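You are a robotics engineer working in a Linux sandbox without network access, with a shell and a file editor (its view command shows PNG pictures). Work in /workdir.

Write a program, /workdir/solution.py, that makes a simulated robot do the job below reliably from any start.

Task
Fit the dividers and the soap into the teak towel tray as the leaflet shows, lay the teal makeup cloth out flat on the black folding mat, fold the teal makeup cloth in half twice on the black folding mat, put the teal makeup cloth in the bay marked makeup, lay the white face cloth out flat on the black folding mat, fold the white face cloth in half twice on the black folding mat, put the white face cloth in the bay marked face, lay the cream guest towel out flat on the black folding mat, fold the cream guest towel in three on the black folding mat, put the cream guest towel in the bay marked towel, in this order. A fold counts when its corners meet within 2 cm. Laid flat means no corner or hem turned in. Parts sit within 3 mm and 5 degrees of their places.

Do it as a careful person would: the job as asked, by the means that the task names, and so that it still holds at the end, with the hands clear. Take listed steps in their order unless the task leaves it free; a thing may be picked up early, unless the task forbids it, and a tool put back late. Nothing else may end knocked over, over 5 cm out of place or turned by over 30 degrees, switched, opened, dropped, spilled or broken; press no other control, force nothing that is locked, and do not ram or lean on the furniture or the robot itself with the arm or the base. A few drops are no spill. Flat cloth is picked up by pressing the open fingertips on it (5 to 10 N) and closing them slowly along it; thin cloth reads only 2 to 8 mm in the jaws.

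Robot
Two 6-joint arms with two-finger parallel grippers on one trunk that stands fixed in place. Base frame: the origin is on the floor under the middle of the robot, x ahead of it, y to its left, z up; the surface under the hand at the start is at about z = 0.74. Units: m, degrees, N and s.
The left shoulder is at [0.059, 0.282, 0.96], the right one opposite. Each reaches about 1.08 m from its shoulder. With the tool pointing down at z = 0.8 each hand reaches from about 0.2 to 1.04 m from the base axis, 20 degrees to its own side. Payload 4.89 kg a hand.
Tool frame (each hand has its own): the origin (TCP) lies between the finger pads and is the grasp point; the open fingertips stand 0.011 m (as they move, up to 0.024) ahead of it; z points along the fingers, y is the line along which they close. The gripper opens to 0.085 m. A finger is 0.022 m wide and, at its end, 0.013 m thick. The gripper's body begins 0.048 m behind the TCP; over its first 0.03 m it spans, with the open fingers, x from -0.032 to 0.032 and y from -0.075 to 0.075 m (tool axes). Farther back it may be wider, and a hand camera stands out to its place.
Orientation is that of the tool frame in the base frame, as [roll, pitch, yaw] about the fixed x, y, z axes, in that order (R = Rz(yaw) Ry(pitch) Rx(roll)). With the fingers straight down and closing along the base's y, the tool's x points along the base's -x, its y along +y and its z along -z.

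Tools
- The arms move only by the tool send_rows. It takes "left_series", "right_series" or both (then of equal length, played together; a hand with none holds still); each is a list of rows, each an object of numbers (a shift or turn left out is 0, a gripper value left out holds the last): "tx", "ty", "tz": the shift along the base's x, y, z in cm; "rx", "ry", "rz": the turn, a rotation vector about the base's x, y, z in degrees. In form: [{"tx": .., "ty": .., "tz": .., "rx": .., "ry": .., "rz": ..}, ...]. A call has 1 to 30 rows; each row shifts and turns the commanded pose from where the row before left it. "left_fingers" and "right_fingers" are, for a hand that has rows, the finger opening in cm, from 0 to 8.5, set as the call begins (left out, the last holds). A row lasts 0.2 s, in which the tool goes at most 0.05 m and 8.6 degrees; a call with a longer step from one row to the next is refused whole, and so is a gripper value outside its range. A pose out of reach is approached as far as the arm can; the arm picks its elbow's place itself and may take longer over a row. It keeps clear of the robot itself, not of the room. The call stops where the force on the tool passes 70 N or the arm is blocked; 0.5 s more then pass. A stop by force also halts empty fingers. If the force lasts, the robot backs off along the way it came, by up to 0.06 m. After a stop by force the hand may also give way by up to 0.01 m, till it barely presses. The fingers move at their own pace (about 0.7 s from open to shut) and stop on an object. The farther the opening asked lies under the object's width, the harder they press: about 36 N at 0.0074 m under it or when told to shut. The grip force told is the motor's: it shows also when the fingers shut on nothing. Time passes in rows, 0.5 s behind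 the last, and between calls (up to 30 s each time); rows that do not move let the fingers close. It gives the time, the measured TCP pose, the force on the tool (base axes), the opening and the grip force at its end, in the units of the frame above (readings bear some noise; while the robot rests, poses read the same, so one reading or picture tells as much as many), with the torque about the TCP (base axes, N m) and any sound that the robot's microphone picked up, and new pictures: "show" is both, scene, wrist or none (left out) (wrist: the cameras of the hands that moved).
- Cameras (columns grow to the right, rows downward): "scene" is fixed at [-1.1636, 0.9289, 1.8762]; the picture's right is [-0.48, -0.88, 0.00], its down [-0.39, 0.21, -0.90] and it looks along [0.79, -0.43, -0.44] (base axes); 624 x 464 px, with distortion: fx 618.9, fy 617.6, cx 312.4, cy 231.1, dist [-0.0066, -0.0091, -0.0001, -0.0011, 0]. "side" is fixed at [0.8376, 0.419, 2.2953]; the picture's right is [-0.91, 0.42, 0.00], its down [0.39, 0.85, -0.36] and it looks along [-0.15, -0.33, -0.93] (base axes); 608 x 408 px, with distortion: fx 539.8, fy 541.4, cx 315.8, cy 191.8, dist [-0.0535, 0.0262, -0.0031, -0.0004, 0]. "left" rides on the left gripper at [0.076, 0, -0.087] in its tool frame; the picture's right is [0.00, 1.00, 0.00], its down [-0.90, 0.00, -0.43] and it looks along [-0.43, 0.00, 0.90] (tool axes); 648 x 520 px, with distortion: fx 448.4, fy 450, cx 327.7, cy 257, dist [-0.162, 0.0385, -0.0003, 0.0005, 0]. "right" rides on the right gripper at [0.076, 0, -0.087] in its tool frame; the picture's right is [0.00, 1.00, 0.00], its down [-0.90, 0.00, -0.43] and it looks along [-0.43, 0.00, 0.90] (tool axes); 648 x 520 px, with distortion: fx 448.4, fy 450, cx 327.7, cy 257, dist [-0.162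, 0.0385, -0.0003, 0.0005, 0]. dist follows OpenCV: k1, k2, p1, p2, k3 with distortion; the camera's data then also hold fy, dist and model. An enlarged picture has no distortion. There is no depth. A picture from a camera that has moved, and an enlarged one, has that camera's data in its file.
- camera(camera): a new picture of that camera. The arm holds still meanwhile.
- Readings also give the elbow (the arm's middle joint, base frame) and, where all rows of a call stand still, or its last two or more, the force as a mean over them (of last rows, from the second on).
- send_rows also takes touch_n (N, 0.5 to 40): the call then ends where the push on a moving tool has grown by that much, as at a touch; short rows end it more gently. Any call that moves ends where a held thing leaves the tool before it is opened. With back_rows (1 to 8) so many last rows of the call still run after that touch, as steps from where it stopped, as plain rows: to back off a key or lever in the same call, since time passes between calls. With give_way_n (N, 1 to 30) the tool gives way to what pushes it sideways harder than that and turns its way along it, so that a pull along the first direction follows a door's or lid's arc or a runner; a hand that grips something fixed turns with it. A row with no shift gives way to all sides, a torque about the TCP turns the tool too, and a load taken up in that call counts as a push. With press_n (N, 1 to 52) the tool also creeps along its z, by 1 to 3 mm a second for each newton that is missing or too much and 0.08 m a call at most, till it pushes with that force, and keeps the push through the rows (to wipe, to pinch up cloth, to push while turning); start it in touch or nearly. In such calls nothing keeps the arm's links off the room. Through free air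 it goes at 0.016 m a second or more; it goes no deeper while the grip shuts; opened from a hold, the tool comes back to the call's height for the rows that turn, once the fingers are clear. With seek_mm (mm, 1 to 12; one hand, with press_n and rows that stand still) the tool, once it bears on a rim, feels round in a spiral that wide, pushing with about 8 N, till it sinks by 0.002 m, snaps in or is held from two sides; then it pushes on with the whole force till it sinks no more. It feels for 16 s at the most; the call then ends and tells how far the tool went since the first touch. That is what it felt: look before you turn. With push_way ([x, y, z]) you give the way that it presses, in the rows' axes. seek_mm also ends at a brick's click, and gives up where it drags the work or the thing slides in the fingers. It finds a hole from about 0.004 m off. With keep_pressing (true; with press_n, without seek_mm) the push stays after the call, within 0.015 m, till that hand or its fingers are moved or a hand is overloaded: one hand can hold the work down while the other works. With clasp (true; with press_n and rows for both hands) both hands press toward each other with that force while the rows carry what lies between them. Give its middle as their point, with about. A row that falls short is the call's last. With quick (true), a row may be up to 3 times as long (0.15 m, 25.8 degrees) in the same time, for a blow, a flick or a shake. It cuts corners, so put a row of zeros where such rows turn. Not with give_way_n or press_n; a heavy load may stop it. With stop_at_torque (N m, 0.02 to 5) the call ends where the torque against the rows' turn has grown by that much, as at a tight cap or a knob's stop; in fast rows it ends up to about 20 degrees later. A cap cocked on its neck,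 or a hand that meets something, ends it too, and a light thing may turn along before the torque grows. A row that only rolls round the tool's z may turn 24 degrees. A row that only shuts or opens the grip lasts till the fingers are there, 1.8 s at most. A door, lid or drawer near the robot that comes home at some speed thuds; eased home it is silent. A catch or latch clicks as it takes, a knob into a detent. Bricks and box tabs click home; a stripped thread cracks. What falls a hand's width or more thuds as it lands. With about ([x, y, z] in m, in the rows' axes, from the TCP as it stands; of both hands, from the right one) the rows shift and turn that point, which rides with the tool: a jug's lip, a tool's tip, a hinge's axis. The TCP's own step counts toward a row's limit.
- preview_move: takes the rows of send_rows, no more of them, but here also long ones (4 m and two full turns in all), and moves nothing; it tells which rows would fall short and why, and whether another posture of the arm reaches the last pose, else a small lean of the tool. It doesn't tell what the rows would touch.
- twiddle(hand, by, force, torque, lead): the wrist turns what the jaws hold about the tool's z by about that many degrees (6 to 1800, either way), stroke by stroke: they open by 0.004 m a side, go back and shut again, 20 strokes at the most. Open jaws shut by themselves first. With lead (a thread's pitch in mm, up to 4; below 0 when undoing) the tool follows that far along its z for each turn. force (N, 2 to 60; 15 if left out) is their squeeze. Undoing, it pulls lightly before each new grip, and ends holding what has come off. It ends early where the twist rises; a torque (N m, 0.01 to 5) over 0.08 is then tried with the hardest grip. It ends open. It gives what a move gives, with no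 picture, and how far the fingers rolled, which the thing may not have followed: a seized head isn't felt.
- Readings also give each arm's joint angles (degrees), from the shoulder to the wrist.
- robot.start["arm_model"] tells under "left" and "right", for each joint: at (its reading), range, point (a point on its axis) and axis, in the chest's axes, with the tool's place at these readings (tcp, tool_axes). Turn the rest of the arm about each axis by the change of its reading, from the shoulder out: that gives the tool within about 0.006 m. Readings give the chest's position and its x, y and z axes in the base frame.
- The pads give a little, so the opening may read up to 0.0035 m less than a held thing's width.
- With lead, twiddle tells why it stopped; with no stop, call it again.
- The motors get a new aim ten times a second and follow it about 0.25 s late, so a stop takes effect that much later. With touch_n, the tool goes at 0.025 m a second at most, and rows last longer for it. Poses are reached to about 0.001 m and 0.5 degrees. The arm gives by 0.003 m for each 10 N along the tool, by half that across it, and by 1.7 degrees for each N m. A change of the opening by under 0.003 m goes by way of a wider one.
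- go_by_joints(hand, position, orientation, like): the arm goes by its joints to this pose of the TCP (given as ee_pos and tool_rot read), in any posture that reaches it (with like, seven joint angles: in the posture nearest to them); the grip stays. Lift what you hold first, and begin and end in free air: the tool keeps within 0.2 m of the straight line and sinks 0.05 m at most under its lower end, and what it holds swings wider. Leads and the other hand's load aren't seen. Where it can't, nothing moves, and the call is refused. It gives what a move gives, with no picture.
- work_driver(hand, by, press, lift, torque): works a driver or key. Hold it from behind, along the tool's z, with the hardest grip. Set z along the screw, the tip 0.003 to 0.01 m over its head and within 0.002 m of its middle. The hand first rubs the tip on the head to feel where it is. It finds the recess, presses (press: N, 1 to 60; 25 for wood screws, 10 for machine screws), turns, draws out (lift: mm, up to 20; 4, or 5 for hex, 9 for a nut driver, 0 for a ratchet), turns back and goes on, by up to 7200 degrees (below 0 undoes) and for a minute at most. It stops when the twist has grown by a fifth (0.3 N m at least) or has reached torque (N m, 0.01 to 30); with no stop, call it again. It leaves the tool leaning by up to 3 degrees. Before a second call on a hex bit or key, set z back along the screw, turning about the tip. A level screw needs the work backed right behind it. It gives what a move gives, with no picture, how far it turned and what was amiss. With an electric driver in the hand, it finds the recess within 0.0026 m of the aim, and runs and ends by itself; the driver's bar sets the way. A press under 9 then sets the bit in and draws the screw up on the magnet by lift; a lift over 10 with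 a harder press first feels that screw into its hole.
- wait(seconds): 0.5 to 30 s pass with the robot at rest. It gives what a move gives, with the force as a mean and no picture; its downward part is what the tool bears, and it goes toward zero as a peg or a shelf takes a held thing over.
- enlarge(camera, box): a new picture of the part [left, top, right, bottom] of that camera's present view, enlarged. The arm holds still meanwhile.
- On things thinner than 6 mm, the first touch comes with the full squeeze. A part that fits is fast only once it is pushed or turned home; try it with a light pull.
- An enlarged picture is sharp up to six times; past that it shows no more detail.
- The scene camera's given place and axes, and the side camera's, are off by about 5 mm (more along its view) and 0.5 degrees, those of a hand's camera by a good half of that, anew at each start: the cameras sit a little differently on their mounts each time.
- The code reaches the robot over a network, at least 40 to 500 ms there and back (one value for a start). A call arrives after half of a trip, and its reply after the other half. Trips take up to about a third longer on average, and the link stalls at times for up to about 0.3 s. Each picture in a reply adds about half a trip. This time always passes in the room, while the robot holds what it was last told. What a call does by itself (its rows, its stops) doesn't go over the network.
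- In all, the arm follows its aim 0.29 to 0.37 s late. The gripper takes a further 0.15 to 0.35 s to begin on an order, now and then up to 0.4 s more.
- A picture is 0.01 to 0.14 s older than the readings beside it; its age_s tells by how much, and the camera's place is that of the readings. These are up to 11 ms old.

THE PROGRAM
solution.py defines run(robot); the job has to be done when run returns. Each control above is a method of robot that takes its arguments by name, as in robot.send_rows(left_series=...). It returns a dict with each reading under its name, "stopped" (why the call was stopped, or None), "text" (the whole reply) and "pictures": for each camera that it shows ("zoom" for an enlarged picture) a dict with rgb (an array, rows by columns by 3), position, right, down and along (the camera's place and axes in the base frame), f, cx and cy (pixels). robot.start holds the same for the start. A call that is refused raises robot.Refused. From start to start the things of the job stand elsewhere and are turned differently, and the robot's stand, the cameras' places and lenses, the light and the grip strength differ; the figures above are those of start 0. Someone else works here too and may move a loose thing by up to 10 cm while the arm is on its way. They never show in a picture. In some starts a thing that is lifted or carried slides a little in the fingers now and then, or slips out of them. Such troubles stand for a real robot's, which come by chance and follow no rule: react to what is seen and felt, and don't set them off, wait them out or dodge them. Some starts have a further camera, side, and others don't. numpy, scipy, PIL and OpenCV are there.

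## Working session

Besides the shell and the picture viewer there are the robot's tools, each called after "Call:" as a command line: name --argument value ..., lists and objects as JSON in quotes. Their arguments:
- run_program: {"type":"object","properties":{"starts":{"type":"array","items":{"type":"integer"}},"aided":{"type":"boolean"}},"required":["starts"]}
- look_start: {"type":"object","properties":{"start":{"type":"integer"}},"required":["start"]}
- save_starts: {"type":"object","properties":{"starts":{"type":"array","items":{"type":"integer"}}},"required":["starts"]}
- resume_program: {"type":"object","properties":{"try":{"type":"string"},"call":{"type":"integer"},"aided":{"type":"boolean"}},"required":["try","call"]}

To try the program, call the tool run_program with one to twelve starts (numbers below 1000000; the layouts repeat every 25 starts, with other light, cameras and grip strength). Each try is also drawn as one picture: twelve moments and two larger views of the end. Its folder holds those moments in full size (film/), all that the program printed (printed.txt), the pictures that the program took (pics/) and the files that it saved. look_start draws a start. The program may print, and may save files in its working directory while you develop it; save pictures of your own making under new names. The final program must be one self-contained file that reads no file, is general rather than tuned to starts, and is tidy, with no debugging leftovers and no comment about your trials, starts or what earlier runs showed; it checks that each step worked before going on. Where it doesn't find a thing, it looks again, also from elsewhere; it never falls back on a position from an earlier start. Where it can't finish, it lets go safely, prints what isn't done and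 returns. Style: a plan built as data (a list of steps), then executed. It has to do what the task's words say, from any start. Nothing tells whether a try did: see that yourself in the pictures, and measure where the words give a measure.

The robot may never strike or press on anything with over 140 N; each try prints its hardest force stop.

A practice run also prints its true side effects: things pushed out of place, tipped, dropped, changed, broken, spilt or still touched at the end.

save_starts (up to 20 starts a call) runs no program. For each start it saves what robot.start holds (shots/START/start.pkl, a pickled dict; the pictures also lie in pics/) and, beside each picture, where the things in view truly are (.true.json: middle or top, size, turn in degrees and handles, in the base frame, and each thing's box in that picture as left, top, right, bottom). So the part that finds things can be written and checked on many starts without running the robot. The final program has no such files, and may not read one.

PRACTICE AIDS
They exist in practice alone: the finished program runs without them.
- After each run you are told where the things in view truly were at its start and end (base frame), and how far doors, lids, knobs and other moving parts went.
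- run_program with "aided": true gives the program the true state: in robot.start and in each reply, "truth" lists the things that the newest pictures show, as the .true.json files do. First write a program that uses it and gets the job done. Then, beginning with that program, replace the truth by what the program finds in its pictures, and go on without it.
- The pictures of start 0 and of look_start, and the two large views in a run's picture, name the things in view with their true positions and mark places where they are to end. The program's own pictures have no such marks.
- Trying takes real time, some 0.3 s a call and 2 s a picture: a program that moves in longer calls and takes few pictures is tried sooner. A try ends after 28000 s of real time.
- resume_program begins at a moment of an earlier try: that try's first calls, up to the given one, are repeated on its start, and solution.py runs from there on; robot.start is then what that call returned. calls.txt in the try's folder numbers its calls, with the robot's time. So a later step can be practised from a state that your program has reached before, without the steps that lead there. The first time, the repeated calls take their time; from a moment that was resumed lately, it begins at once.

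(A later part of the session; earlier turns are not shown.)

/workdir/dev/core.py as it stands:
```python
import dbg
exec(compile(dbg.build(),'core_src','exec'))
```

View /workdir/v/a.png

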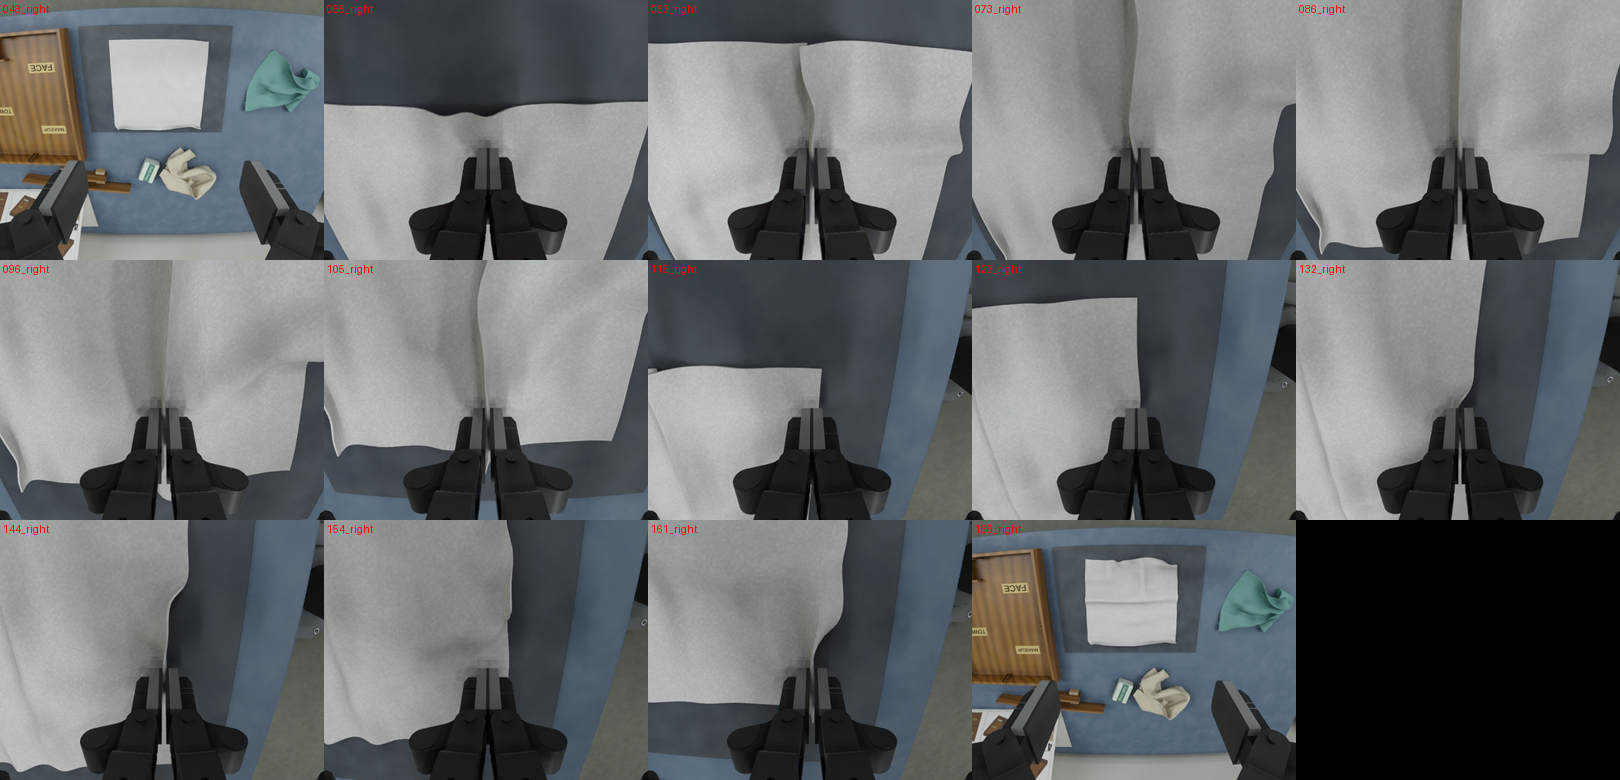

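```bash
cd /workdir; ls; cat solution.py; wc -l dev/*.py tools/*
```

```text
dev
pics
runs
shots
solution.py
start0
tools
v
import sys,os; sys.path.insert(0,'/workdir/dev')
import core,dbg,numpy as np
from core import *
def run(robot):
    spy=dbg.Spy(robot); dbg.hook(core,spy)
    a=Arms(spy); w=ClothWork(a,np.array([0.645,-0.07]))
    blob=w.look(WHITE); r=blob.rectangle(); x0=r[:,0].min(); ym=blob.middle[1]
    h='right'
    def trial(x,y,op,press,mode):
        q=pose((x,y),MAT,90)
        a.go({h:[shifted(q,z=0.04),shifted(q,z=0.01)]},fingers={h:op})
        a.go({h:shifted(q,z=-0.006)},speed=0.025,touch_n=3)
        t=spy.t
        if mode=='fast': a.stay([h],2,press_n=press); a.stay([h],1,press_n=press,fingers={h:0})
        if mode=='rows': a.stay([h],4,press_n=press,fingers={h:0})
        if mode=='pre': a.stay([h],2,press_n=press); a.stay([h],4,press_n=press,fingers={h:0})
        if mode=='step':
            a.stay([h],2,press_n=press)
            for o in np.arange(op-0.007,0.004,-0.007): a.stay([h],1,press_n=press,fingers={h:o})
            a.stay([h],1,press_n=press,fingers={h:0})
        spy.say('RES',round(x-x0,3),op,press,mode,a.width(h),a.reading[h+'_grasp_force'],round(spy.t-t,1))
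        a.go({h:shifted(a.aim[h],z=0.015)},show='wrist')
        a.go({h:shifted(a.aim[h],z=-0.015)})
        a.stay([h],2,press_n=3,fingers={h:op+0.005})
        a.go({h:shifted(a.aim[h],z=0.03)})
    a.travel({h:pose((x0+0.1,ym),0.85,90)})
    k=0
    for d in (0.12,0.022):
        for op,press,mode in [(.03,7,'fast'),(.03,7,'rows'),(.03,7,'pre'),(.03,7,'step'),(.02,7,'pre'),(.03,4,'pre')]:
            try: trial(x0+d,ym-0.09+0.036*(k%6),op,press,mode)
            except Trouble as t: spy.say('TROUBLE',t); a.go({h:shifted(a.aim[h],z=0.04)},fingers={h:0.03})
            k+=1
    w.look(WHITE)
  101 dev/base.py
    2 dev/core.py
   54 dev/dbg.py
   24 dev/fake.py
  236 dev/p1_motion.py
  168 dev/p2_vision.py
  190 dev/p5_cloth.py
   12 dev/vis.py
   22 tools/grid.py
    2 tools/last.sh
   15 tools/mont.py
   13 tools/summ.py
  839 total
```

```bash
cd /workdir; cat dev/p1_motion.py; cat dev/p2_vision.py
```

```text
import cv2
import numpy as np
from scipy import ndimage, optimize
from scipy.spatial.transform import Rotation

HANDS = ("left", "right")
SIDE = {"left": 1, "right": -1}
OTHER = {"left": "right", "right": "left"}

# The robot (m).
TIP = 0.024                                  # shut fingertips ahead of the TCP
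WRIST = 0.242                                # wrist centre behind the TCP
ARM_LENGTH = 0.805                           # usable distance from shoulder to first wrist joint
LENS = np.array([0.076, 0.0, -0.087])        # hand camera in the tool frame
WIDE = 0.085
FINGERS_DOWN = Rotation.from_euler("xyz", [180, 0, 180], degrees=True)


class Trouble(Exception):
    """A move or a check went wrong; the step may be tried again."""


# ---------------------------------------------------------------- geometry

def unit(v):
    return np.asarray(v, float) / max(np.linalg.norm(v), 1e-9)


def heading(v):
    return np.degrees(np.arctan2(v[1], v[0]))


def way(angle):
    return np.array([np.cos(np.radians(angle)), np.sin(np.radians(angle))])


def across(v):
    return np.array([-v[1], v[0]])


def wrap(angle, period=360):
    return (angle + period / 2) % period - period / 2


def pose(xy, z, yaw=0.0, lean=(0.0, 0.0)):
    """Fingertip point, turn about the vertical and the level way the fingers lean (degrees).

    At yaw 0 the jaws close along y and the camera is on the robot's side of the hand."""
    return np.array([xy[0], xy[1], z, yaw, lean[0], lean[1]], float)


def shifted(q, xy=(0.0, 0.0), z=0.0):
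    return q + pose(xy, z)


def rotation_of(q):
    return (Rotation.from_rotvec([q[5], -q[4], 0], degrees=True)
            * Rotation.from_euler("z", q[3], degrees=True) * FINGERS_DOWN)


def tcp_of(q):
    return q[:3] - rotation_of(q).apply([0, 0, TIP])


def shoulder(hand):
    return np.array([0.06, 0.42 * SIDE[hand], 0.96])


def wrist_of(hand, q):
    """Wrist centre, second and first wrist joint, and the shoulder joint in the forearm's plane."""
    axis = rotation_of(q).apply([0, 0, 1])
    wrist = q[:3] - (WRIST + TIP) * axis
    out = (wrist - shoulder(hand))[:2]
    turn = heading(out) + SIDE[hand] * np.degrees(np.arcsin(min(1, 0.134 / np.linalg.norm(out))))
    normal = np.append(across(way(turn)), 0)
    second = wrist - 0.1 * unit(np.cross(axis, normal))
    return wrist, second, second + 0.134 * SIDE[hand] * normal, shoulder(hand)


def arm_stretch(hand, q):
    first, root = wrist_of(hand, q)[2:]
    return np.linalg.norm(first - root)


def arm_spheres(hand, q):
    """Rows of (x, y, z, radius) that roughly fill the hand, its camera, the wrist and the forearm."""
    wrist, second, first, root = wrist_of(hand, q)
    half = (first - root) / 2
    up = unit(np.cross(half, np.cross([0, 0, 1], half)))
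    elbow = root + half + up * np.sqrt(max(0, 0.41 ** 2 - half @ half))
    x, y, z = rotation_of(q).as_matrix().T
    body = q[:3] - 0.09 * z
    links = [(q[:3] - 0.01 * z, body, 0.016), (body - 0.04 * y, body + 0.04 * y, 0.03), (body, wrist - 0.02 * z, 0.042),
             (body, tcp_of(q) + LENS[0] * x + LENS[2] * z, 0.028), (wrist, second, 0.055), (second, first, 0.055),
             (first, elbow, 0.05)]
    return np.vstack([np.c_[np.linspace(a, b, 7), np.full(7, radius)] for a, b, radius in links])


def arm_gap(poses):
    """The room left between the two arms."""
    a, b = (arm_spheres(h, poses[h]) for h in HANDS)
    return (np.linalg.norm(a[:, None, :3] - b[None, :, :3], axis=2) - a[:, None, 3] - b[None, :, 3]).min()


def in_reach(hand, q):
    return arm_stretch(hand, q) < ARM_LENGTH


def leaned(hand, q, along=None, most=45):
    """The pose, leaned just far enough to be in reach (away from the shoulder, or along a line)."""
    out = unit(q[:2] - shoulder(hand)[:2])
    step = out if along is None else along * np.sign(along @ out)
    q = q.copy()
    for _ in range(most):
        if in_reach(hand, q):
            break
        q[4:] += step
    return q


def paired(poses, lines=None, above=0.0):
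    """Both poses, leaned as little as will keep them in reach and clear of each other.

    Each hand leans along its line only. The poses stay good that far above. None if no lean will do."""
    apart = unit(poses["left"][:2] - poses["right"][:2])
    choices = {}
    for h, q in poses.items():
        ways = [lines[h]] if lines else [apart, unit(q[:2] - shoulder(h)[:2])]
        tried = [(abs(t), q + pose((0, 0), 0, 0, t * w)) for w in ways for t in range(-32, 33, 4)]
        choices[h] = [c for c in tried if in_reach(h, c[1]) and in_reach(h, shifted(c[1], z=above))]
    pairs = sorted(((a * a + b * b, {"left": p, "right": q}) for a, p in choices["left"] for b, q in choices["right"]),
                   key=lambda pair: pair[0])
    return next((both for _, both in pairs[:150] if arm_gap(both) > 0.02), None)


# ---------------------------------------------------------------- moving

class Arms:
    """Moves both hands through fingertip poses and keeps the newest readings."""

    def __init__(self, robot):
        self.robot = robot
        self.reading = robot.start
        self.aim = {h: pose((0, 0), 0) for h in HANDS}
        for h in HANDS:
            self.aim[h] = self.measured(h)

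    def call(self, name, **arguments):
        try:
            reply = getattr(self.robot, name)(**arguments)
        except self.robot.Refused as refusal:
            raise Trouble(f"{name} was refused: {refusal}")
        if "left_ee_pos" in reply:
            self.reading = reply
        return reply

    def tool(self, hand):
        return (np.array(self.reading[hand + "_ee_pos"]),
                Rotation.from_euler("xyz", self.reading[hand + "_tool_rot"], degrees=True))

    def measured(self, hand):
        tcp, turn = self.tool(hand)
        axis = turn.apply([0, 0, 1])
        lean = unit(axis[:2]) * np.degrees(np.arccos(np.clip(-axis[2], -1, 1)))
        upright = Rotation.from_rotvec([-lean[1], lean[0], 0], degrees=True) * turn
        yaw = heading(-upright.apply([1, 0, 0]))
        yaw = self.aim[hand][3] + wrap(yaw - self.aim[hand][3])
        tip = tcp + TIP * axis
        return pose(tip, tip[2], yaw, lean)

    def width(self, hand):
        return self.reading[hand + "_grip_width"]

    def force(self, hand):
        return np.array(self.reading[hand + "_force"])

    def go(self, paths, speed=0.24, fingers=None, rest=0, **options):
        """Takes each hand through its list of poses, in step. Returns whether a touch ended it."""
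        paths = {h: np.atleast_2d(p) for h, p in paths.items()}
        track = {h: [self.aim[h]] for h in paths}
        for i in range(max(len(p) for p in paths.values())):
            legs = {h: (track[h][-1], p[min(i, len(p) - 1)]) for h, p in paths.items()}
            count = 1
            for a, b in legs.values():
                turn = np.hypot(b[3] - a[3], np.linalg.norm(b[4:] - a[4:]))
                length = np.linalg.norm(b[:3] - a[:3])
                count = max(count, turn / 8, length / (0.2 * speed),
                            (length + TIP * np.radians(np.linalg.norm(b[4:] - a[4:]))) / 0.049)
            for h, (a, b) in legs.items():
                track[h] += list(np.linspace(a, b, int(np.ceil(count)) + 1)[1:])
        for poses in track.values():
            poses += [poses[-1]] * rest
        total = len(next(iter(track.values()))) - 1
        size = int(np.ceil(total / np.ceil(total / 30)))
        for first in range(0, total, size):
            part = {h: poses[first:first + size + 1] for h, poses in track.items()}
            arguments = {h + "_series": [row_between(a, b) for a, b in zip(p, p[1:])] for h, p in part.items()}
            arguments.update({h + "_fingers": round(100 * w, 2) for h, w in (fingers or {}).items() if first == 0})
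            stopped = self.call("send_rows", **arguments, **options)["stopped"]
            astray = False
            for h, p in part.items():
                self.aim[h] = p[-1]
                now = self.measured(h)
                off = np.linalg.norm(now[:3] - p[-1][:3]) > 0.012 or np.abs(now[3:] - p[-1][3:]).max() > 4
                if stopped or off or "press_n" in options:
                    self.aim[h] = now
                astray |= off and "press_n" not in options
            if stopped and "as much as was asked" in stopped:
                return True
            if stopped or astray:
                raise Trouble(stopped or "an arm fell short of its aim")
        return False

    def travel(self, goals, **options):
        """A free move by the first route on which the arms keep clear of each other."""
        now, end = dict(self.aim), {**self.aim, **goals}
        wide = [{h: shifted(q[h], (-0.04, 0.13 * SIDE[h])) for h in HANDS} for q in (now, end)]
        routes = [[end], [{**now, "left": end["left"]}, end], [{**now, "right": end["right"]}, end],
                  [wide[1], end], [*wide, end]]

        def room(route):
            return min(arm_gap({h: a[h] + t * (b[h] - a[h]) for h in HANDS})
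                       for a, b in zip([now] + route, route) for t in np.linspace(0.1, 1, 8))

        route = next((r for r in routes if room(r) > 0.015), None) or max(routes, key=room)
        self.go({h: [stop[h] for stop in route] for h in HANDS}, **options)

    def stay(self, hands, rows=1, **options):
        return self.go({h: self.aim[h] for h in hands}, rest=rows - 1, **options)


def row_between(a, b):
    shift = 100 * (tcp_of(b) - tcp_of(a))
    turn = (rotation_of(b) * rotation_of(a).inv()).as_rotvec(degrees=True)
    return {k: round(float(v), 4) for k, v in zip(("tx", "ty", "tz", "rx", "ry", "rz"), (*shift, *turn))}


# ---------------------------------------------------------------- seeing

TABLE = 0.74

# Hand-camera pixels that the open fingers and the gripper cover, as parts of the picture's size.
GRIPPER_SHADOW = [[(0, 0.76), (0.10, 0.68), (0.19, 0.58), (0.29, 0.58), (0.30, 0.72), (0.24, 0.96), (0, 1)],
                  [(1, 0.76), (0.91, 0.68), (0.82, 0.58), (0.72, 0.58), (0.70, 0.72), (0.77, 0.96), (1, 1)],
                  [(0, 0.95), (1, 0.95), (1, 1), (0, 1)]]


class View:
    """One picture with its camera. Colours are (brightness, red, blue) logs against the table's."""

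    def __init__(self, picture):
        self.rgb = picture["rgb"]
        self.place = np.array(picture["position"], float)
        self.axes = np.array([picture["right"], picture["down"], picture["along"]], float)
        self.focal = np.array([picture["f"], picture.get("fy", picture["f"])], float)
        self.centre = np.array([picture["cx"], picture["cy"]], float)
        self.dist = np.array(picture.get("dist", np.zeros(5)), float)
        self.size = np.array(self.rgb.shape[1::-1])
        hidden = np.zeros(self.rgb.shape[:2], np.uint8)
        for outline in GRIPPER_SHADOW:
            cv2.fillPoly(hidden, [(np.array(outline) * self.size).astype(np.int32)], 1)
        self.clear = hidden == 0
        smooth = log_colours(cv2.GaussianBlur(self.rgb.astype(np.float32), (0, 0), 3))[self.clear]
        smooth = smooth[smooth[:, 0] > np.log(35)]
        table = np.median(smooth[smooth[:, 2] >= np.quantile(smooth[:, 2], 0.85)], axis=0)
        self.colour = log_colours(cv2.GaussianBlur(self.rgb.astype(np.float32), (0, 0), 0.7)) - table

    def pixels(self, points):
        local = (np.asarray(points, float) - self.place) @ self.axes.T
        x, y = np.moveaxis(local[..., :2] / np.maximum(local[..., 2:], 1e-3), -1, 0)
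        k1, k2, p1, p2, k3 = self.dist
        r = np.minimum(x * x + y * y, 2.0)
        gain = 1 + r * (k1 + r * (k2 + r * k3))
        bent = np.stack([x * gain + 2 * p1 * x * y + p2 * (r + 2 * x * x),
                         y * gain + p1 * (r + 2 * y * y) + 2 * p2 * x * y], -1)
        return bent * self.focal + self.centre

    def sample(self, points):
        """Colours at a grid of points in space, and whether each is in clear view."""
        uv = self.pixels(points).astype(np.float32)
        colour = cv2.remap(self.colour, uv, None, cv2.INTER_LINEAR)
        return colour, cv2.remap(self.clear.astype(np.uint8), uv, None, cv2.INTER_NEAREST) > 0


def log_colours(rgb):
    r, g, b = np.moveaxis(np.log(rgb + 2), -1, 0)
    return np.stack([g, r - g, b - g], -1)


class Chart:
    """A view redrawn from straight above on a level plane: rows run along x, columns along y."""

    def __init__(self, view, middle, half, z, cell=0.001):
        self.cell = cell
        self.origin = np.asarray(middle, float) - half
        rows, columns = (2 * np.asarray(half) / cell).astype(int)
        self.xy = self.origin + cell * np.moveaxis(np.mgrid[:rows, :columns], 0, -1)
        colour, self.seen = view.sample(np.dstack([self.xy, np.full((rows, columns), z)]))
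        self.light, self.red, self.blue = np.moveaxis(colour, -1, 0)

    def box(self, middle, half, yaw=0.0):
        d = self.xy - middle
        return (np.abs(d @ way(yaw)) < half[0]) & (np.abs(d @ way(yaw + 90)) < half[1])

    def blobs(self, mask, least, trim=0.003, bridge=0.003):
        """The mask's filled patches of at least that area, the largest first."""
        mask = (mask & self.seen).astype(np.uint8)
        for operation, size in ((cv2.MORPH_OPEN, trim), (cv2.MORPH_CLOSE, bridge)):
            n = int(size / self.cell) | 1
            mask = cv2.morphologyEx(mask, operation, cv2.getStructuringElement(cv2.MORPH_ELLIPSE, (n, n)))
        contours = cv2.findContours(mask, cv2.RETR_EXTERNAL, cv2.CHAIN_APPROX_NONE)[0]
        found = [Blob(self, c) for c in contours if cv2.contourArea(c) * self.cell ** 2 > least]
        return sorted(found, key=lambda blob: -blob.area)


class Blob:
    """A patch on a chart; its outline runs anticlockwise as seen from above."""

    def __init__(self, chart, contour):
        self.chart = chart
        self.mask = cv2.drawContours(np.zeros(chart.seen.shape, np.uint8), [contour], -1, 1, -1) > 0
        self.area = self.mask.sum() * chart.cell ** 2
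        self.middle = chart.xy[self.mask].mean(0)
        points = chart.origin + chart.cell * contour[:, 0, ::-1]
        if cv2.contourArea(points.astype(np.float32), True) < 0:
            points = points[::-1]
        points = ndimage.gaussian_filter1d(points, 1.0, axis=0, mode="wrap")
        ring = np.vstack([points, points[:1]])
        walked = np.append(0, np.cumsum(np.linalg.norm(np.diff(ring, axis=0), axis=1)))
        marks = np.arange(0, walked[-1], 0.001)
        self.outline = np.stack([np.interp(marks, walked, ring[:, k]) for k in (0, 1)], -1)
        self.whole = not (self.mask & ~ndimage.binary_erosion(chart.seen, iterations=3)).any()

    def covers(self, xy):
        i, j = np.round((xy - self.chart.origin) / self.chart.cell).astype(int)
        return 0 <= i < self.mask.shape[0] and 0 <= j < self.mask.shape[1] and self.mask[i, j]

    def rectangle(self):
        """Corners of the tightest rectangle round the patch, anticlockwise."""
        corners = cv2.boxPoints(cv2.minAreaRect((1000 * self.outline).astype(np.float32))) / 1000
        return corners.astype(float)[np.argsort([heading(c - corners.mean(0)) for c in corners])]


def is_wood(c):
    return (c.red > 0.38) & (c.blue < -0.5)


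def is_teal(c):
    return (c.red < -0.06) & (c.red + c.blue < -0.2)


def is_pale(c):
    return (c.red > 0.07) & (c.red < 0.36) & (c.blue < -0.08) & (c.light - 1.5 * c.blue > 0.25)


def is_white(c):
    cream = is_pale(c) & (cv2.GaussianBlur(c.blue, (0, 0), 2) < -0.25)
    cream = ndimage.binary_opening(cream, iterations=4)
    return is_pale(c) & ~ndimage.binary_dilation(cream, iterations=4)


def is_cream(c):
    return is_pale(c) & (c.blue > -0.6)


class Corner:
    """A bend in an outline: its point and angle, and how far the outline runs straight from it."""

    def __init__(self, outline, index):
        self.index = index
        self.point = outline[index]
        self.reach = [straight_run(outline, index, s) for s in (1, -1)]
        lines = []
        for s, run in zip((1, -1), self.reach):
            points = outline[(index + s * np.arange(5, np.clip(run - 8, 16, 45))) % len(outline)]
            along = np.linalg.svd(points - points.mean(0))[2][0]
            lines.append((points.mean(0), along * np.sign(along @ (points[-1] - points[0]))))
        (a, u), (b, v) = lines
        self.angle = np.degrees(np.arccos(np.clip(u @ v, -1, 1)))
        self.inward = unit(u + v)
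        meet = a + u * ((b - a) @ across(v)) / (u @ across(v) or 1e-9)
        self.blunt = np.linalg.norm(meet - self.point)
        if self.blunt < 0.008:
            self.point = meet


def straight_run(outline, index, step, slack=0.005):
    """How many millimetres the outline keeps straight from one of its points."""
    points = outline[(index + step * np.arange(min(450, len(outline) // 2))) % len(outline)] - outline[index]
    for run in range(12, len(points), 2):
        if np.abs(points[:run] @ across(unit(points[run]))).max() > slack + 0.012 * 0.001 * run:
            return run
    return len(points)


def corners_of(blob, span=16):
    """The outward bends of a patch's outline, in order."""
    p = blob.outline
    ahead, behind = np.roll(p, -span, 0) - p, np.roll(p, span, 0) - p
    angle = np.degrees(np.arctan2(ahead[:, 0] * behind[:, 1] - ahead[:, 1] * behind[:, 0],
                                  (ahead * behind).sum(1))) % 360
    sharpest = ndimage.minimum_filter1d(angle, 2 * span - 5, mode="wrap")
    return [Corner(p, i) for i in np.flatnonzero((angle == sharpest) & (angle < 150))]
```

```bash
cd /workdir; cat dev/p5_cloth.py; cat dev/core.py dev/dbg.py dev/fake.py; cat tools/grid.py tools/mont.py tools/last.sh
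```

```text
# ---------------------------------------------------------------- cloths

MAT = 0.743
MAT_HALF = np.array([0.145, 0.19])
PINCH = 0.04


def note(*a):
    pass


def draw(*a, **k):
    pass


class Cloth:
    def __init__(self, name, colour, size):
        self.name, self.colour, self.size = name, colour, np.array(size)


TEAL = Cloth("teal makeup cloth", is_teal, (0.25, 0.25))
WHITE = Cloth("white face cloth", is_white, (0.25, 0.25))
CREAM = Cloth("cream guest towel", is_cream, (0.25, 0.325))


class Hem:
    """A straight stretch of outline that begins at a square corner; the cloth lies to its left."""

    def __init__(self, start, end, whole, worth):
        self.start, self.end, self.whole, self.worth = start, end, whole, worth
        self.length = np.linalg.norm(end - start)
        self.along = unit(end - start)
        self.inward = across(self.along)


def hems_of(blob, cloth):
    corners = corners_of(blob)
    count = len(blob.outline)
    hems = []
    for corner in corners:
        if abs(corner.angle - 90) > 15 or corner.blunt > 0.007 or min(corner.reach) < 25:
            continue
        for step, run in zip((1, -1), corner.reach):
            ends = [c for c in corners if c is not corner and 0 <= run + 6 - (step * (c.index - corner.index)) % count < 45]
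            far = max(ends, key=lambda c: (step * (c.index - corner.index)) % count, default=None)
            end = far.point if far else blob.outline[(corner.index + step * (run - 10)) % count]
            length = np.linalg.norm(end - corner.point)
            if not 0.085 < length < cloth.size.max() + 0.02:
                continue
            fits = np.abs(length - cloth.size + 0.008).min() < 0.025
            whole = bool(far) and fits and abs(far.angle - 90) < 25
            worth = length + 0.2 * whole - 0.003 * abs(corner.angle - 90) + 0.0003 * min(min(corner.reach), 100)
            hems.append(Hem(*(corner.point, end)[::step], whole, worth))
    return sorted(hems, key=lambda hem: -hem.worth)


class ClothWork:
    def __init__(self, arms, mat):
        self.arms, self.mat = arms, mat

    def parked(self, hand):
        return pose((self.mat[0] - 0.17, self.mat[1] + SIDE[hand] * 0.36), 1.0, -60 * SIDE[hand])

    def lookout(self, hand, target, distance=0.60):
        """A pose from which the clear part of the hand's picture is centred on the target."""
        for pitch in range(0, 40, 2):
            out = unit(np.asarray(target) - shoulder(hand)[:2] + (0.4, 0))
            q = pose((0, 0), 0, 0, pitch * out)
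            turn = rotation_of(q)
            lens = np.append(target, TABLE) - distance * turn.apply([-0.25, 0, 0.968])
            q[:3] = lens - turn.apply(LENS - (0, 0, TIP))
            if in_reach(hand, q):
                break
        return q

    def look(self, cloth, target=None):
        target = self.mat + (0, 0.02) if target is None else target
        for _ in range(3):
            hand = "left" if target[1] > -0.02 else "right"
            self.arms.travel({hand: self.lookout(hand, target), OTHER[hand]: self.parked(OTHER[hand])}, fingers={h: WIDE for h in HANDS})
            view = View(self.arms.call("camera", camera=hand)["pictures"][hand])
            chart = Chart(view, target, (0.24, 0.36), MAT + 0.002)
            room = (chart.xy[..., 1] > self.mat[1] - 0.21) & (chart.xy[..., 0] > self.mat[0] - 0.19)
            blobs = chart.blobs(cloth.colour(chart) & room, 0.004)
            blob = min(blobs, key=lambda b: np.linalg.norm(b.middle - target), default=None)
            draw(chart, blob, cloth)
            if blob.whole:
                break
            target = blob.middle
        return blob

    def pinch(self, grips, opening=PINCH, press=7):
        arms = self.arms
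        arms.travel({h: shifted(q, z=0.07) for h, q in grips.items()}, fingers={h: opening for h in grips})
        arms.go({h: shifted(q, z=0.012) for h, q in grips.items()})
        for h, q in grips.items():
            arms.go({h: shifted(q, z=-0.006)}, speed=0.025, touch_n=3)
        arms.stay(grips, 2, press_n=press)
        arms.stay(grips, 1, press_n=press, fingers={h: 0 for h in grips})
        note("pinched", [arms.width(h) for h in grips])
        for h in grips:
            if arms.width(h) < 0.0005:
                raise Trouble("the pinch is empty")

    def let_go(self, hands, opening=0.035):
        arms = self.arms
        arms.stay(hands, fingers={h: opening for h in hands})
        arms.go({h: leaned(h, shifted(arms.aim[h], z=0.08)) for h in hands})

    def drag_out(self, cloth, blob):
        """Hangs the cloth from one outlying point and trails it onto the mat."""
        arms = self.arms
        corners = corners_of(blob)
        corner = max(corners, key=lambda c: np.linalg.norm(c.point - blob.middle) - 0.001 * abs(c.angle - 85)
                     + 0.0005 * min(min(c.reach), 60) - 3 * max(0, np.linalg.norm(c.point - shoulder("left")[:2]) - 0.92))
        note("drag_out", corner.point, corner.angle)
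        hand = "left"
        arms.travel({"right": self.parked("right")})
        q = pose(corner.point + 0.028 * corner.inward, MAT + 0.07, wrap(heading(corner.inward) + 30, 180) - 30)
        self.pinch({hand: shifted(leaned(hand, q, way(q[3])), z=-0.07)}, 0.035)
        length = np.linalg.norm(cloth.size)
        q = arms.aim[hand]
        along = way(65)
        end = self.mat + (-0.07, -0.09) + along * (length - 0.03)
        yaw = wrap(heading(-along) + q[3] - heading(corner.inward) + 30) - 30
        start = end - along * (length + 0.02)
        arms.go({hand: [leaned(hand, pose(q[:2] - (0.04, 0), TABLE + length * 0.8, q[3])),
                        leaned(hand, pose(start, MAT + length, yaw)),
                        leaned(hand, pose(end - 0.06 * along, MAT + 0.04, yaw)),
                        leaned(hand, pose(end, MAT + 0.012, yaw))]})
        self.let_go([hand])

    def hem_grips(self, hem, V):
        ends = [(hem.start, hem.along), (hem.end, -hem.along)]
        best = None
        for (pr, ar), (pl, al) in sorted([ends, ends[::-1]], key=lambda e: e[0][0][1]):
            angle = wrap(heading(ar) - 90) + 90
            if not -25 < angle < 205:
                continue
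            turn = V["turn"] * np.sign(across(ar) @ hem.inward)
            grips = {"right": pose(pr + V["inset"] * ar + V["depth"] * hem.inward, MAT, angle + turn),
                     "left": pose(pl + V["inset"] * al + V["depth"] * hem.inward, MAT, angle - 180 - turn)}
            grips = paired(grips, {h: way(q[3]) for h, q in grips.items()}, 0.07)
            if grips:
                return grips, angle, turn

    def pair(self, middle, z, span, angle=90, turn=0, lean=(0, 0)):
        both = {h: pose(middle + SIDE[h] * way(angle) * span / 2, z, angle - 90 - (90 + turn) * SIDE[h], lean) for h in HANDS}
        return paired(both) or {h: leaned(h, q) for h, q in both.items()}

    def spread(self, cloth, hem, V):
        """Hangs the cloth from two points of one hem and trails it onto the mat."""
        arms = self.arms
        note("spread", hem.start, hem.end, hem.length, hem.whole, V)
        grips, angle, turn = self.hem_grips(hem, V)
        gap = grips["left"][:2] - grips["right"][:2]
        span = np.linalg.norm(gap) - V["w"] * abs(np.sin(np.radians(turn))) * 0.8
        middle = grips["right"][:2] + gap / 2
        self.pinch(grips, V["w"])
        drop = cloth.size[np.argmax(np.abs(cloth.size - hem.length))] if hem.whole else 0.9 * np.linalg.norm(cloth.size)
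        end = self.mat + (min(drop / 2, 0.135) - 0.015, 0)
        start = end - (drop + 0.04, 0)
        stations = [self.pair(middle + 0.3 * drop * hem.inward, MAT + 0.7 * drop, span, angle, turn),
                    self.pair((middle + start) / 2, MAT + drop + 0.03, span, (angle + 90) / 2, turn),
                    self.pair(start, MAT + drop + 0.02, span, 90, turn)]
        arms.go({h: [s[h] for s in stations] for h in HANDS}, rest=3)
        rel = V["rel"]
        lean = (-35, 0) if rel == "lean" else (0, 0)
        stations = [self.pair(end - (0.07, 0), MAT + 0.04, span, 90, turn, lean),
                    self.pair(end - (0.02 * (rel == "slide"), 0), MAT + (0.025 if rel == "lean" else 0.008), span, 90, turn, lean)]
        arms.go({h: [s[h] for s in stations] for h in HANDS}, speed=0.16, **({"show": "wrist"} if hem.whole else {}))
        if rel == "press":
            arms.stay(HANDS, 3, press_n=4)
            arms.go({h: shifted(arms.aim[h], (V["w"] / 2 * (turn == 0), 0)) for h in HANDS}, speed=0.04, press_n=3,
                    fingers={h: V["w"] + 0.004 for h in HANDS})
            arms.go({h: leaned(h, shifted(arms.aim[h], z=0.08)) for h in HANDS})
        elif rel == "slide":
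            arms.stay(HANDS, fingers={h: 0.007 for h in HANDS})
            arms.go({h: shifted(arms.aim[h], (0.04, 0)) for h in HANDS}, speed=0.06)
            self.let_go(HANDS)
        else:
            self.let_go(HANDS)
        self.released = [s[:2] for s in stations[-1].values()]

    def recover(self):
        arms = self.arms
        arms.stay(HANDS, fingers={h: 0.05 for h in HANDS})
        arms.go({h: leaned(h, shifted(arms.aim[h], (0, 0.03 * SIDE[h]), max(0, 0.9 - arms.aim[h][2]))) for h in HANDS})

import dbg
exec(compile(dbg.build(),'core_src','exec'))
"""dev-only logging and pictures"""
import time, pickle, os, sys, numpy as np, cv2, json
from PIL import Image
def build(parts=None):
    import glob
    src=''.join(open(f).read() for f in sorted(glob.glob('/workdir/dev/p[0-9]*_*.py')))
    return src
def load(f):
    if f.endswith('.pkl'): return pickle.load(open(f,'rb'))
    p=json.load(open(f[:-4]+'.json')); p={k:(np.array(v) if isinstance(v,list) else v) for k,v in p.items()}
    p['rgb']=np.array(Image.open(f).convert('RGB')); return p
def chart_rgb(c):
    g=c.light+4.7; im=np.exp(np.stack([g+c.red-0.16,g,g+c.blue+0.16],-1)); im[~c.seen]=0
    return np.ascontiguousarray(np.clip(im,0,255).astype(np.uint8))
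def px(c,xy): return tuple(int(v) for v in np.round((np.asarray(xy)[:2]-c.origin)/c.cell)[::-1])
class Spy:
    def __init__(s,robot):
        s._r=robot; s.start=robot.start; s.Refused=robot.Refused; s.n=0; s.f=open('log.txt','w'); s.truth={}; s.k=0; s.t=0
        s._t(robot.start); s.t0=time.time()
    def _t(s,r):
        for t in r.get('truth') or []: s.truth[t['name']]=t
    def say(s,*a):
        with np.printoptions(precision=3,suppress=True,linewidth=200): print('#',*a,file=s.f,flush=True)
    def save(s,im,tag):
        s.k+=1; Image.fromarray(im).save(f'd{s.k:03d}_c{s.n}_{tag}.jpg',quality=88)
    def __getattr__(s,name):
        def f(**k):
            t=time.time(); r=getattr(s._r,name)(**k); s.n+=1; s._t(r)
            if 'time_s' in r and 'left_ee_pos' in r:
                s.t=r['time_s']
                hs=[h for h in('left','right') if h+'_series' in k or k.get('hand')==h]
                note=' '.join(l for l in r['text'].split('\n') if not l.startswith(('time_s','left','right','chest','head')))
                if 'as much as was asked' in note: note='TOUCH'
                o={a:b for a,b in k.items() if 'series' not in a}
                print(s.n,f"t={r['time_s']} ({time.time()-t:.0f})",len(k.get('left_series',k.get('right_series',[]))),o or '',*[f"{h[0].upper()} {r[h+'_ee_pos']} {[round(v) for v in r[h+'_tool_rot']]} F{r[h+'_force']} w{r[h+'_grip_width']} g{r[h+'_grasp_force']}".replace(', ',',') for h in hs],note[:300],file=s.f,flush=True)
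            else: print(s.n,name,k if name!='preview_move' else r['text'],file=s.f,flush=True)
            return r
        return f
TAG=['v']
def hook(core,spy):
    core.note=spy.say
    def draw(c,b,cloth=None,marks=(),tag=None):
        spy.save(render(core,c,b,cloth,marks),tag or TAG[0])
    core.draw=draw
def render(core,c,b,cloth=None,marks=()):
    im=chart_rgb(c)
    if b is not None:
        cv2.polylines(im,[np.array([px(c,p) for p in b.outline])],True,(255,0,0),1)
        if cloth is not None:
            for k in core.corners_of(b):
                cv2.putText(im,f'{k.angle:.0f}',px(c,k.point),0,0.5,(255,255,0),1)
            for h in core.hems_of(b,cloth)[:1]: cv2.line(im,px(c,h.start),px(c,h.end),(0,255,0) if h.whole else (0,128,255),2)
    for m in marks: cv2.circle(im,px(c,m),4,(255,0,255),-1)
    return im
"""kinematic stand-in to catch Python errors before a real try"""
import pickle,numpy as np,glob,dbg,json
from scipy.spatial.transform import Rotation as R
class Fake:
    class Refused(Exception): pass
    def __init__(s,st,pics=()):
        s.start=pickle.load(open(f'/workdir/shots/{st}/start.pkl','rb')); s.s={k:v for k,v in s.start.items() if k!='pictures'}
        s.start['truth']=[t for f in glob.glob(f'/workdir/shots/{st}/pics/*.true.json') for t in json.load(open(f))['things']]
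        s.pics=list(pics); s.i=0; s.s['text']=''
    def send_rows(s,**k):
        for h in('left','right'):
            rows=k.get(h+'_series',[]); assert len(rows)<=30
            p=np.array(s.s[h+'_ee_pos']); Q=R.from_euler('xyz',s.s[h+'_tool_rot'],degrees=True)
            for r in rows:
                t=np.array([r['tx'],r['ty'],r['tz']])/100; w=np.array([r['rx'],r['ry'],r['rz']])
                assert np.linalg.norm(t)<=0.05*(3 if k.get('quick') else 1) and np.linalg.norm(w)<=8.6*(3 if k.get('quick') else 1),(t,w)
                p=p+t; Q=R.from_rotvec(w,degrees=True)*Q
            if h+'_fingers' in k: assert rows; s.s[h+'_grip_width']=max(k[h+'_fingers']/100,0.002)
            s.s[h+'_ee_pos']=p.round(4).tolist(); s.s[h+'_tool_rot']=Q.as_euler('xyz',degrees=True).tolist()
        s.s['time_s']=round(s.s['time_s']+0.8+0.2*len(k.get('left_series',k.get('right_series'))),1)
        return dict(s.s,stopped='as much as was asked' if 'touch_n' in k else None)
    def camera(s,camera):
        p=dbg.load(s.pics[s.i%len(s.pics)]); s.i+=1
        return dict(pictures={camera:p},stopped=None,text='')
import sys,glob,os
from PIL import Image, ImageDraw
# grid.py RUNPREFIX [scale] [pattern] [maxcols] [starts...]: one row per start
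pre=sys.argv[1]; sc=float(sys.argv[2]) if len(sys.argv)>2 else 0.4; pat=sys.argv[3] if len(sys.argv)>3 else 'd*.jpg'
mc=int(sys.argv[4]) if len(sys.argv)>4 else 7
ds=sorted(glob.glob(f'/workdir/runs/{pre}_*'),key=lambda d:int(d.split('start')[-1].split('_')[0]))
if len(sys.argv)>5: ds=[d for d in ds if d.split('start')[-1].split('_')[0] in sys.argv[5:]]
rows=[]
for d in ds:
    fs=sorted(glob.glob(d+'/'+pat))
    for i in range(0,len(fs),mc): rows.append((d,fs[i:i+mc]))
if os.environ.get('FLAT'):
    al=[(d,f) for d,fs in rows for f in fs]; rows=[(None,al[i:i+mc]) for i in range(0,len(al),mc)]
else: rows=[(d,[(d,f) for f in fs]) for d,fs in rows]
ims={f:Image.open(f).convert('RGB') for d,fs in rows for _,f in fs}
w=int(max(m.width for m in ims.values())*sc); h=int(max(m.height for m in ims.values())*sc)
W=Image.new('RGB',(w*max(len(fs) for d,fs in rows),h*len(rows)))
for r,(_,fs) in enumerate(rows):
    for i,(d,f) in enumerate(fs):
        m=ims[f]; m=m.resize((int(m.width*sc),int(m.height*sc)),Image.LANCZOS)
        ImageDraw.Draw(m).text((3,3),'s'+d.split('start')[-1]+' '+os.path.basename(f)[:-4],fill=(255,255,0)); W.paste(m,(i*w,r*h))
W.save('/workdir/v/a.png'); print(W.size)
import sys
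from PIL import Image, ImageDraw
# usage: mont.py cols scale files...
cols=int(sys.argv[1]); sc=float(sys.argv[2]); fs=sys.argv[3:]
import pickle
def ld(f):
    if f.endswith('.pkl'): return Image.fromarray(pickle.load(open(f,'rb'))['rgb'])
    return Image.open(f).convert('RGB')
ims=[ld(f) for f in fs]
w=int(max(m.width for m in ims)*sc); h=int(max(m.height for m in ims)*sc)
W=Image.new('RGB',(w*cols,h*((len(ims)+cols-1)//cols)))
for i,(m,f) in enumerate(zip(ims,fs)):
    m=m.resize((int(m.width*sc),int(m.height*sc)),Image.LANCZOS); ImageDraw.Draw(m).text((3,3),f.split('/')[-1][:-4],fill=(255,0,0))
    W.paste(m,(i%cols*w,i//cols*h))
W.save('/workdir/v/a.png')
#!/bin/bash
ls -d /workdir/runs/* | sort | tail -${1:-1}
```

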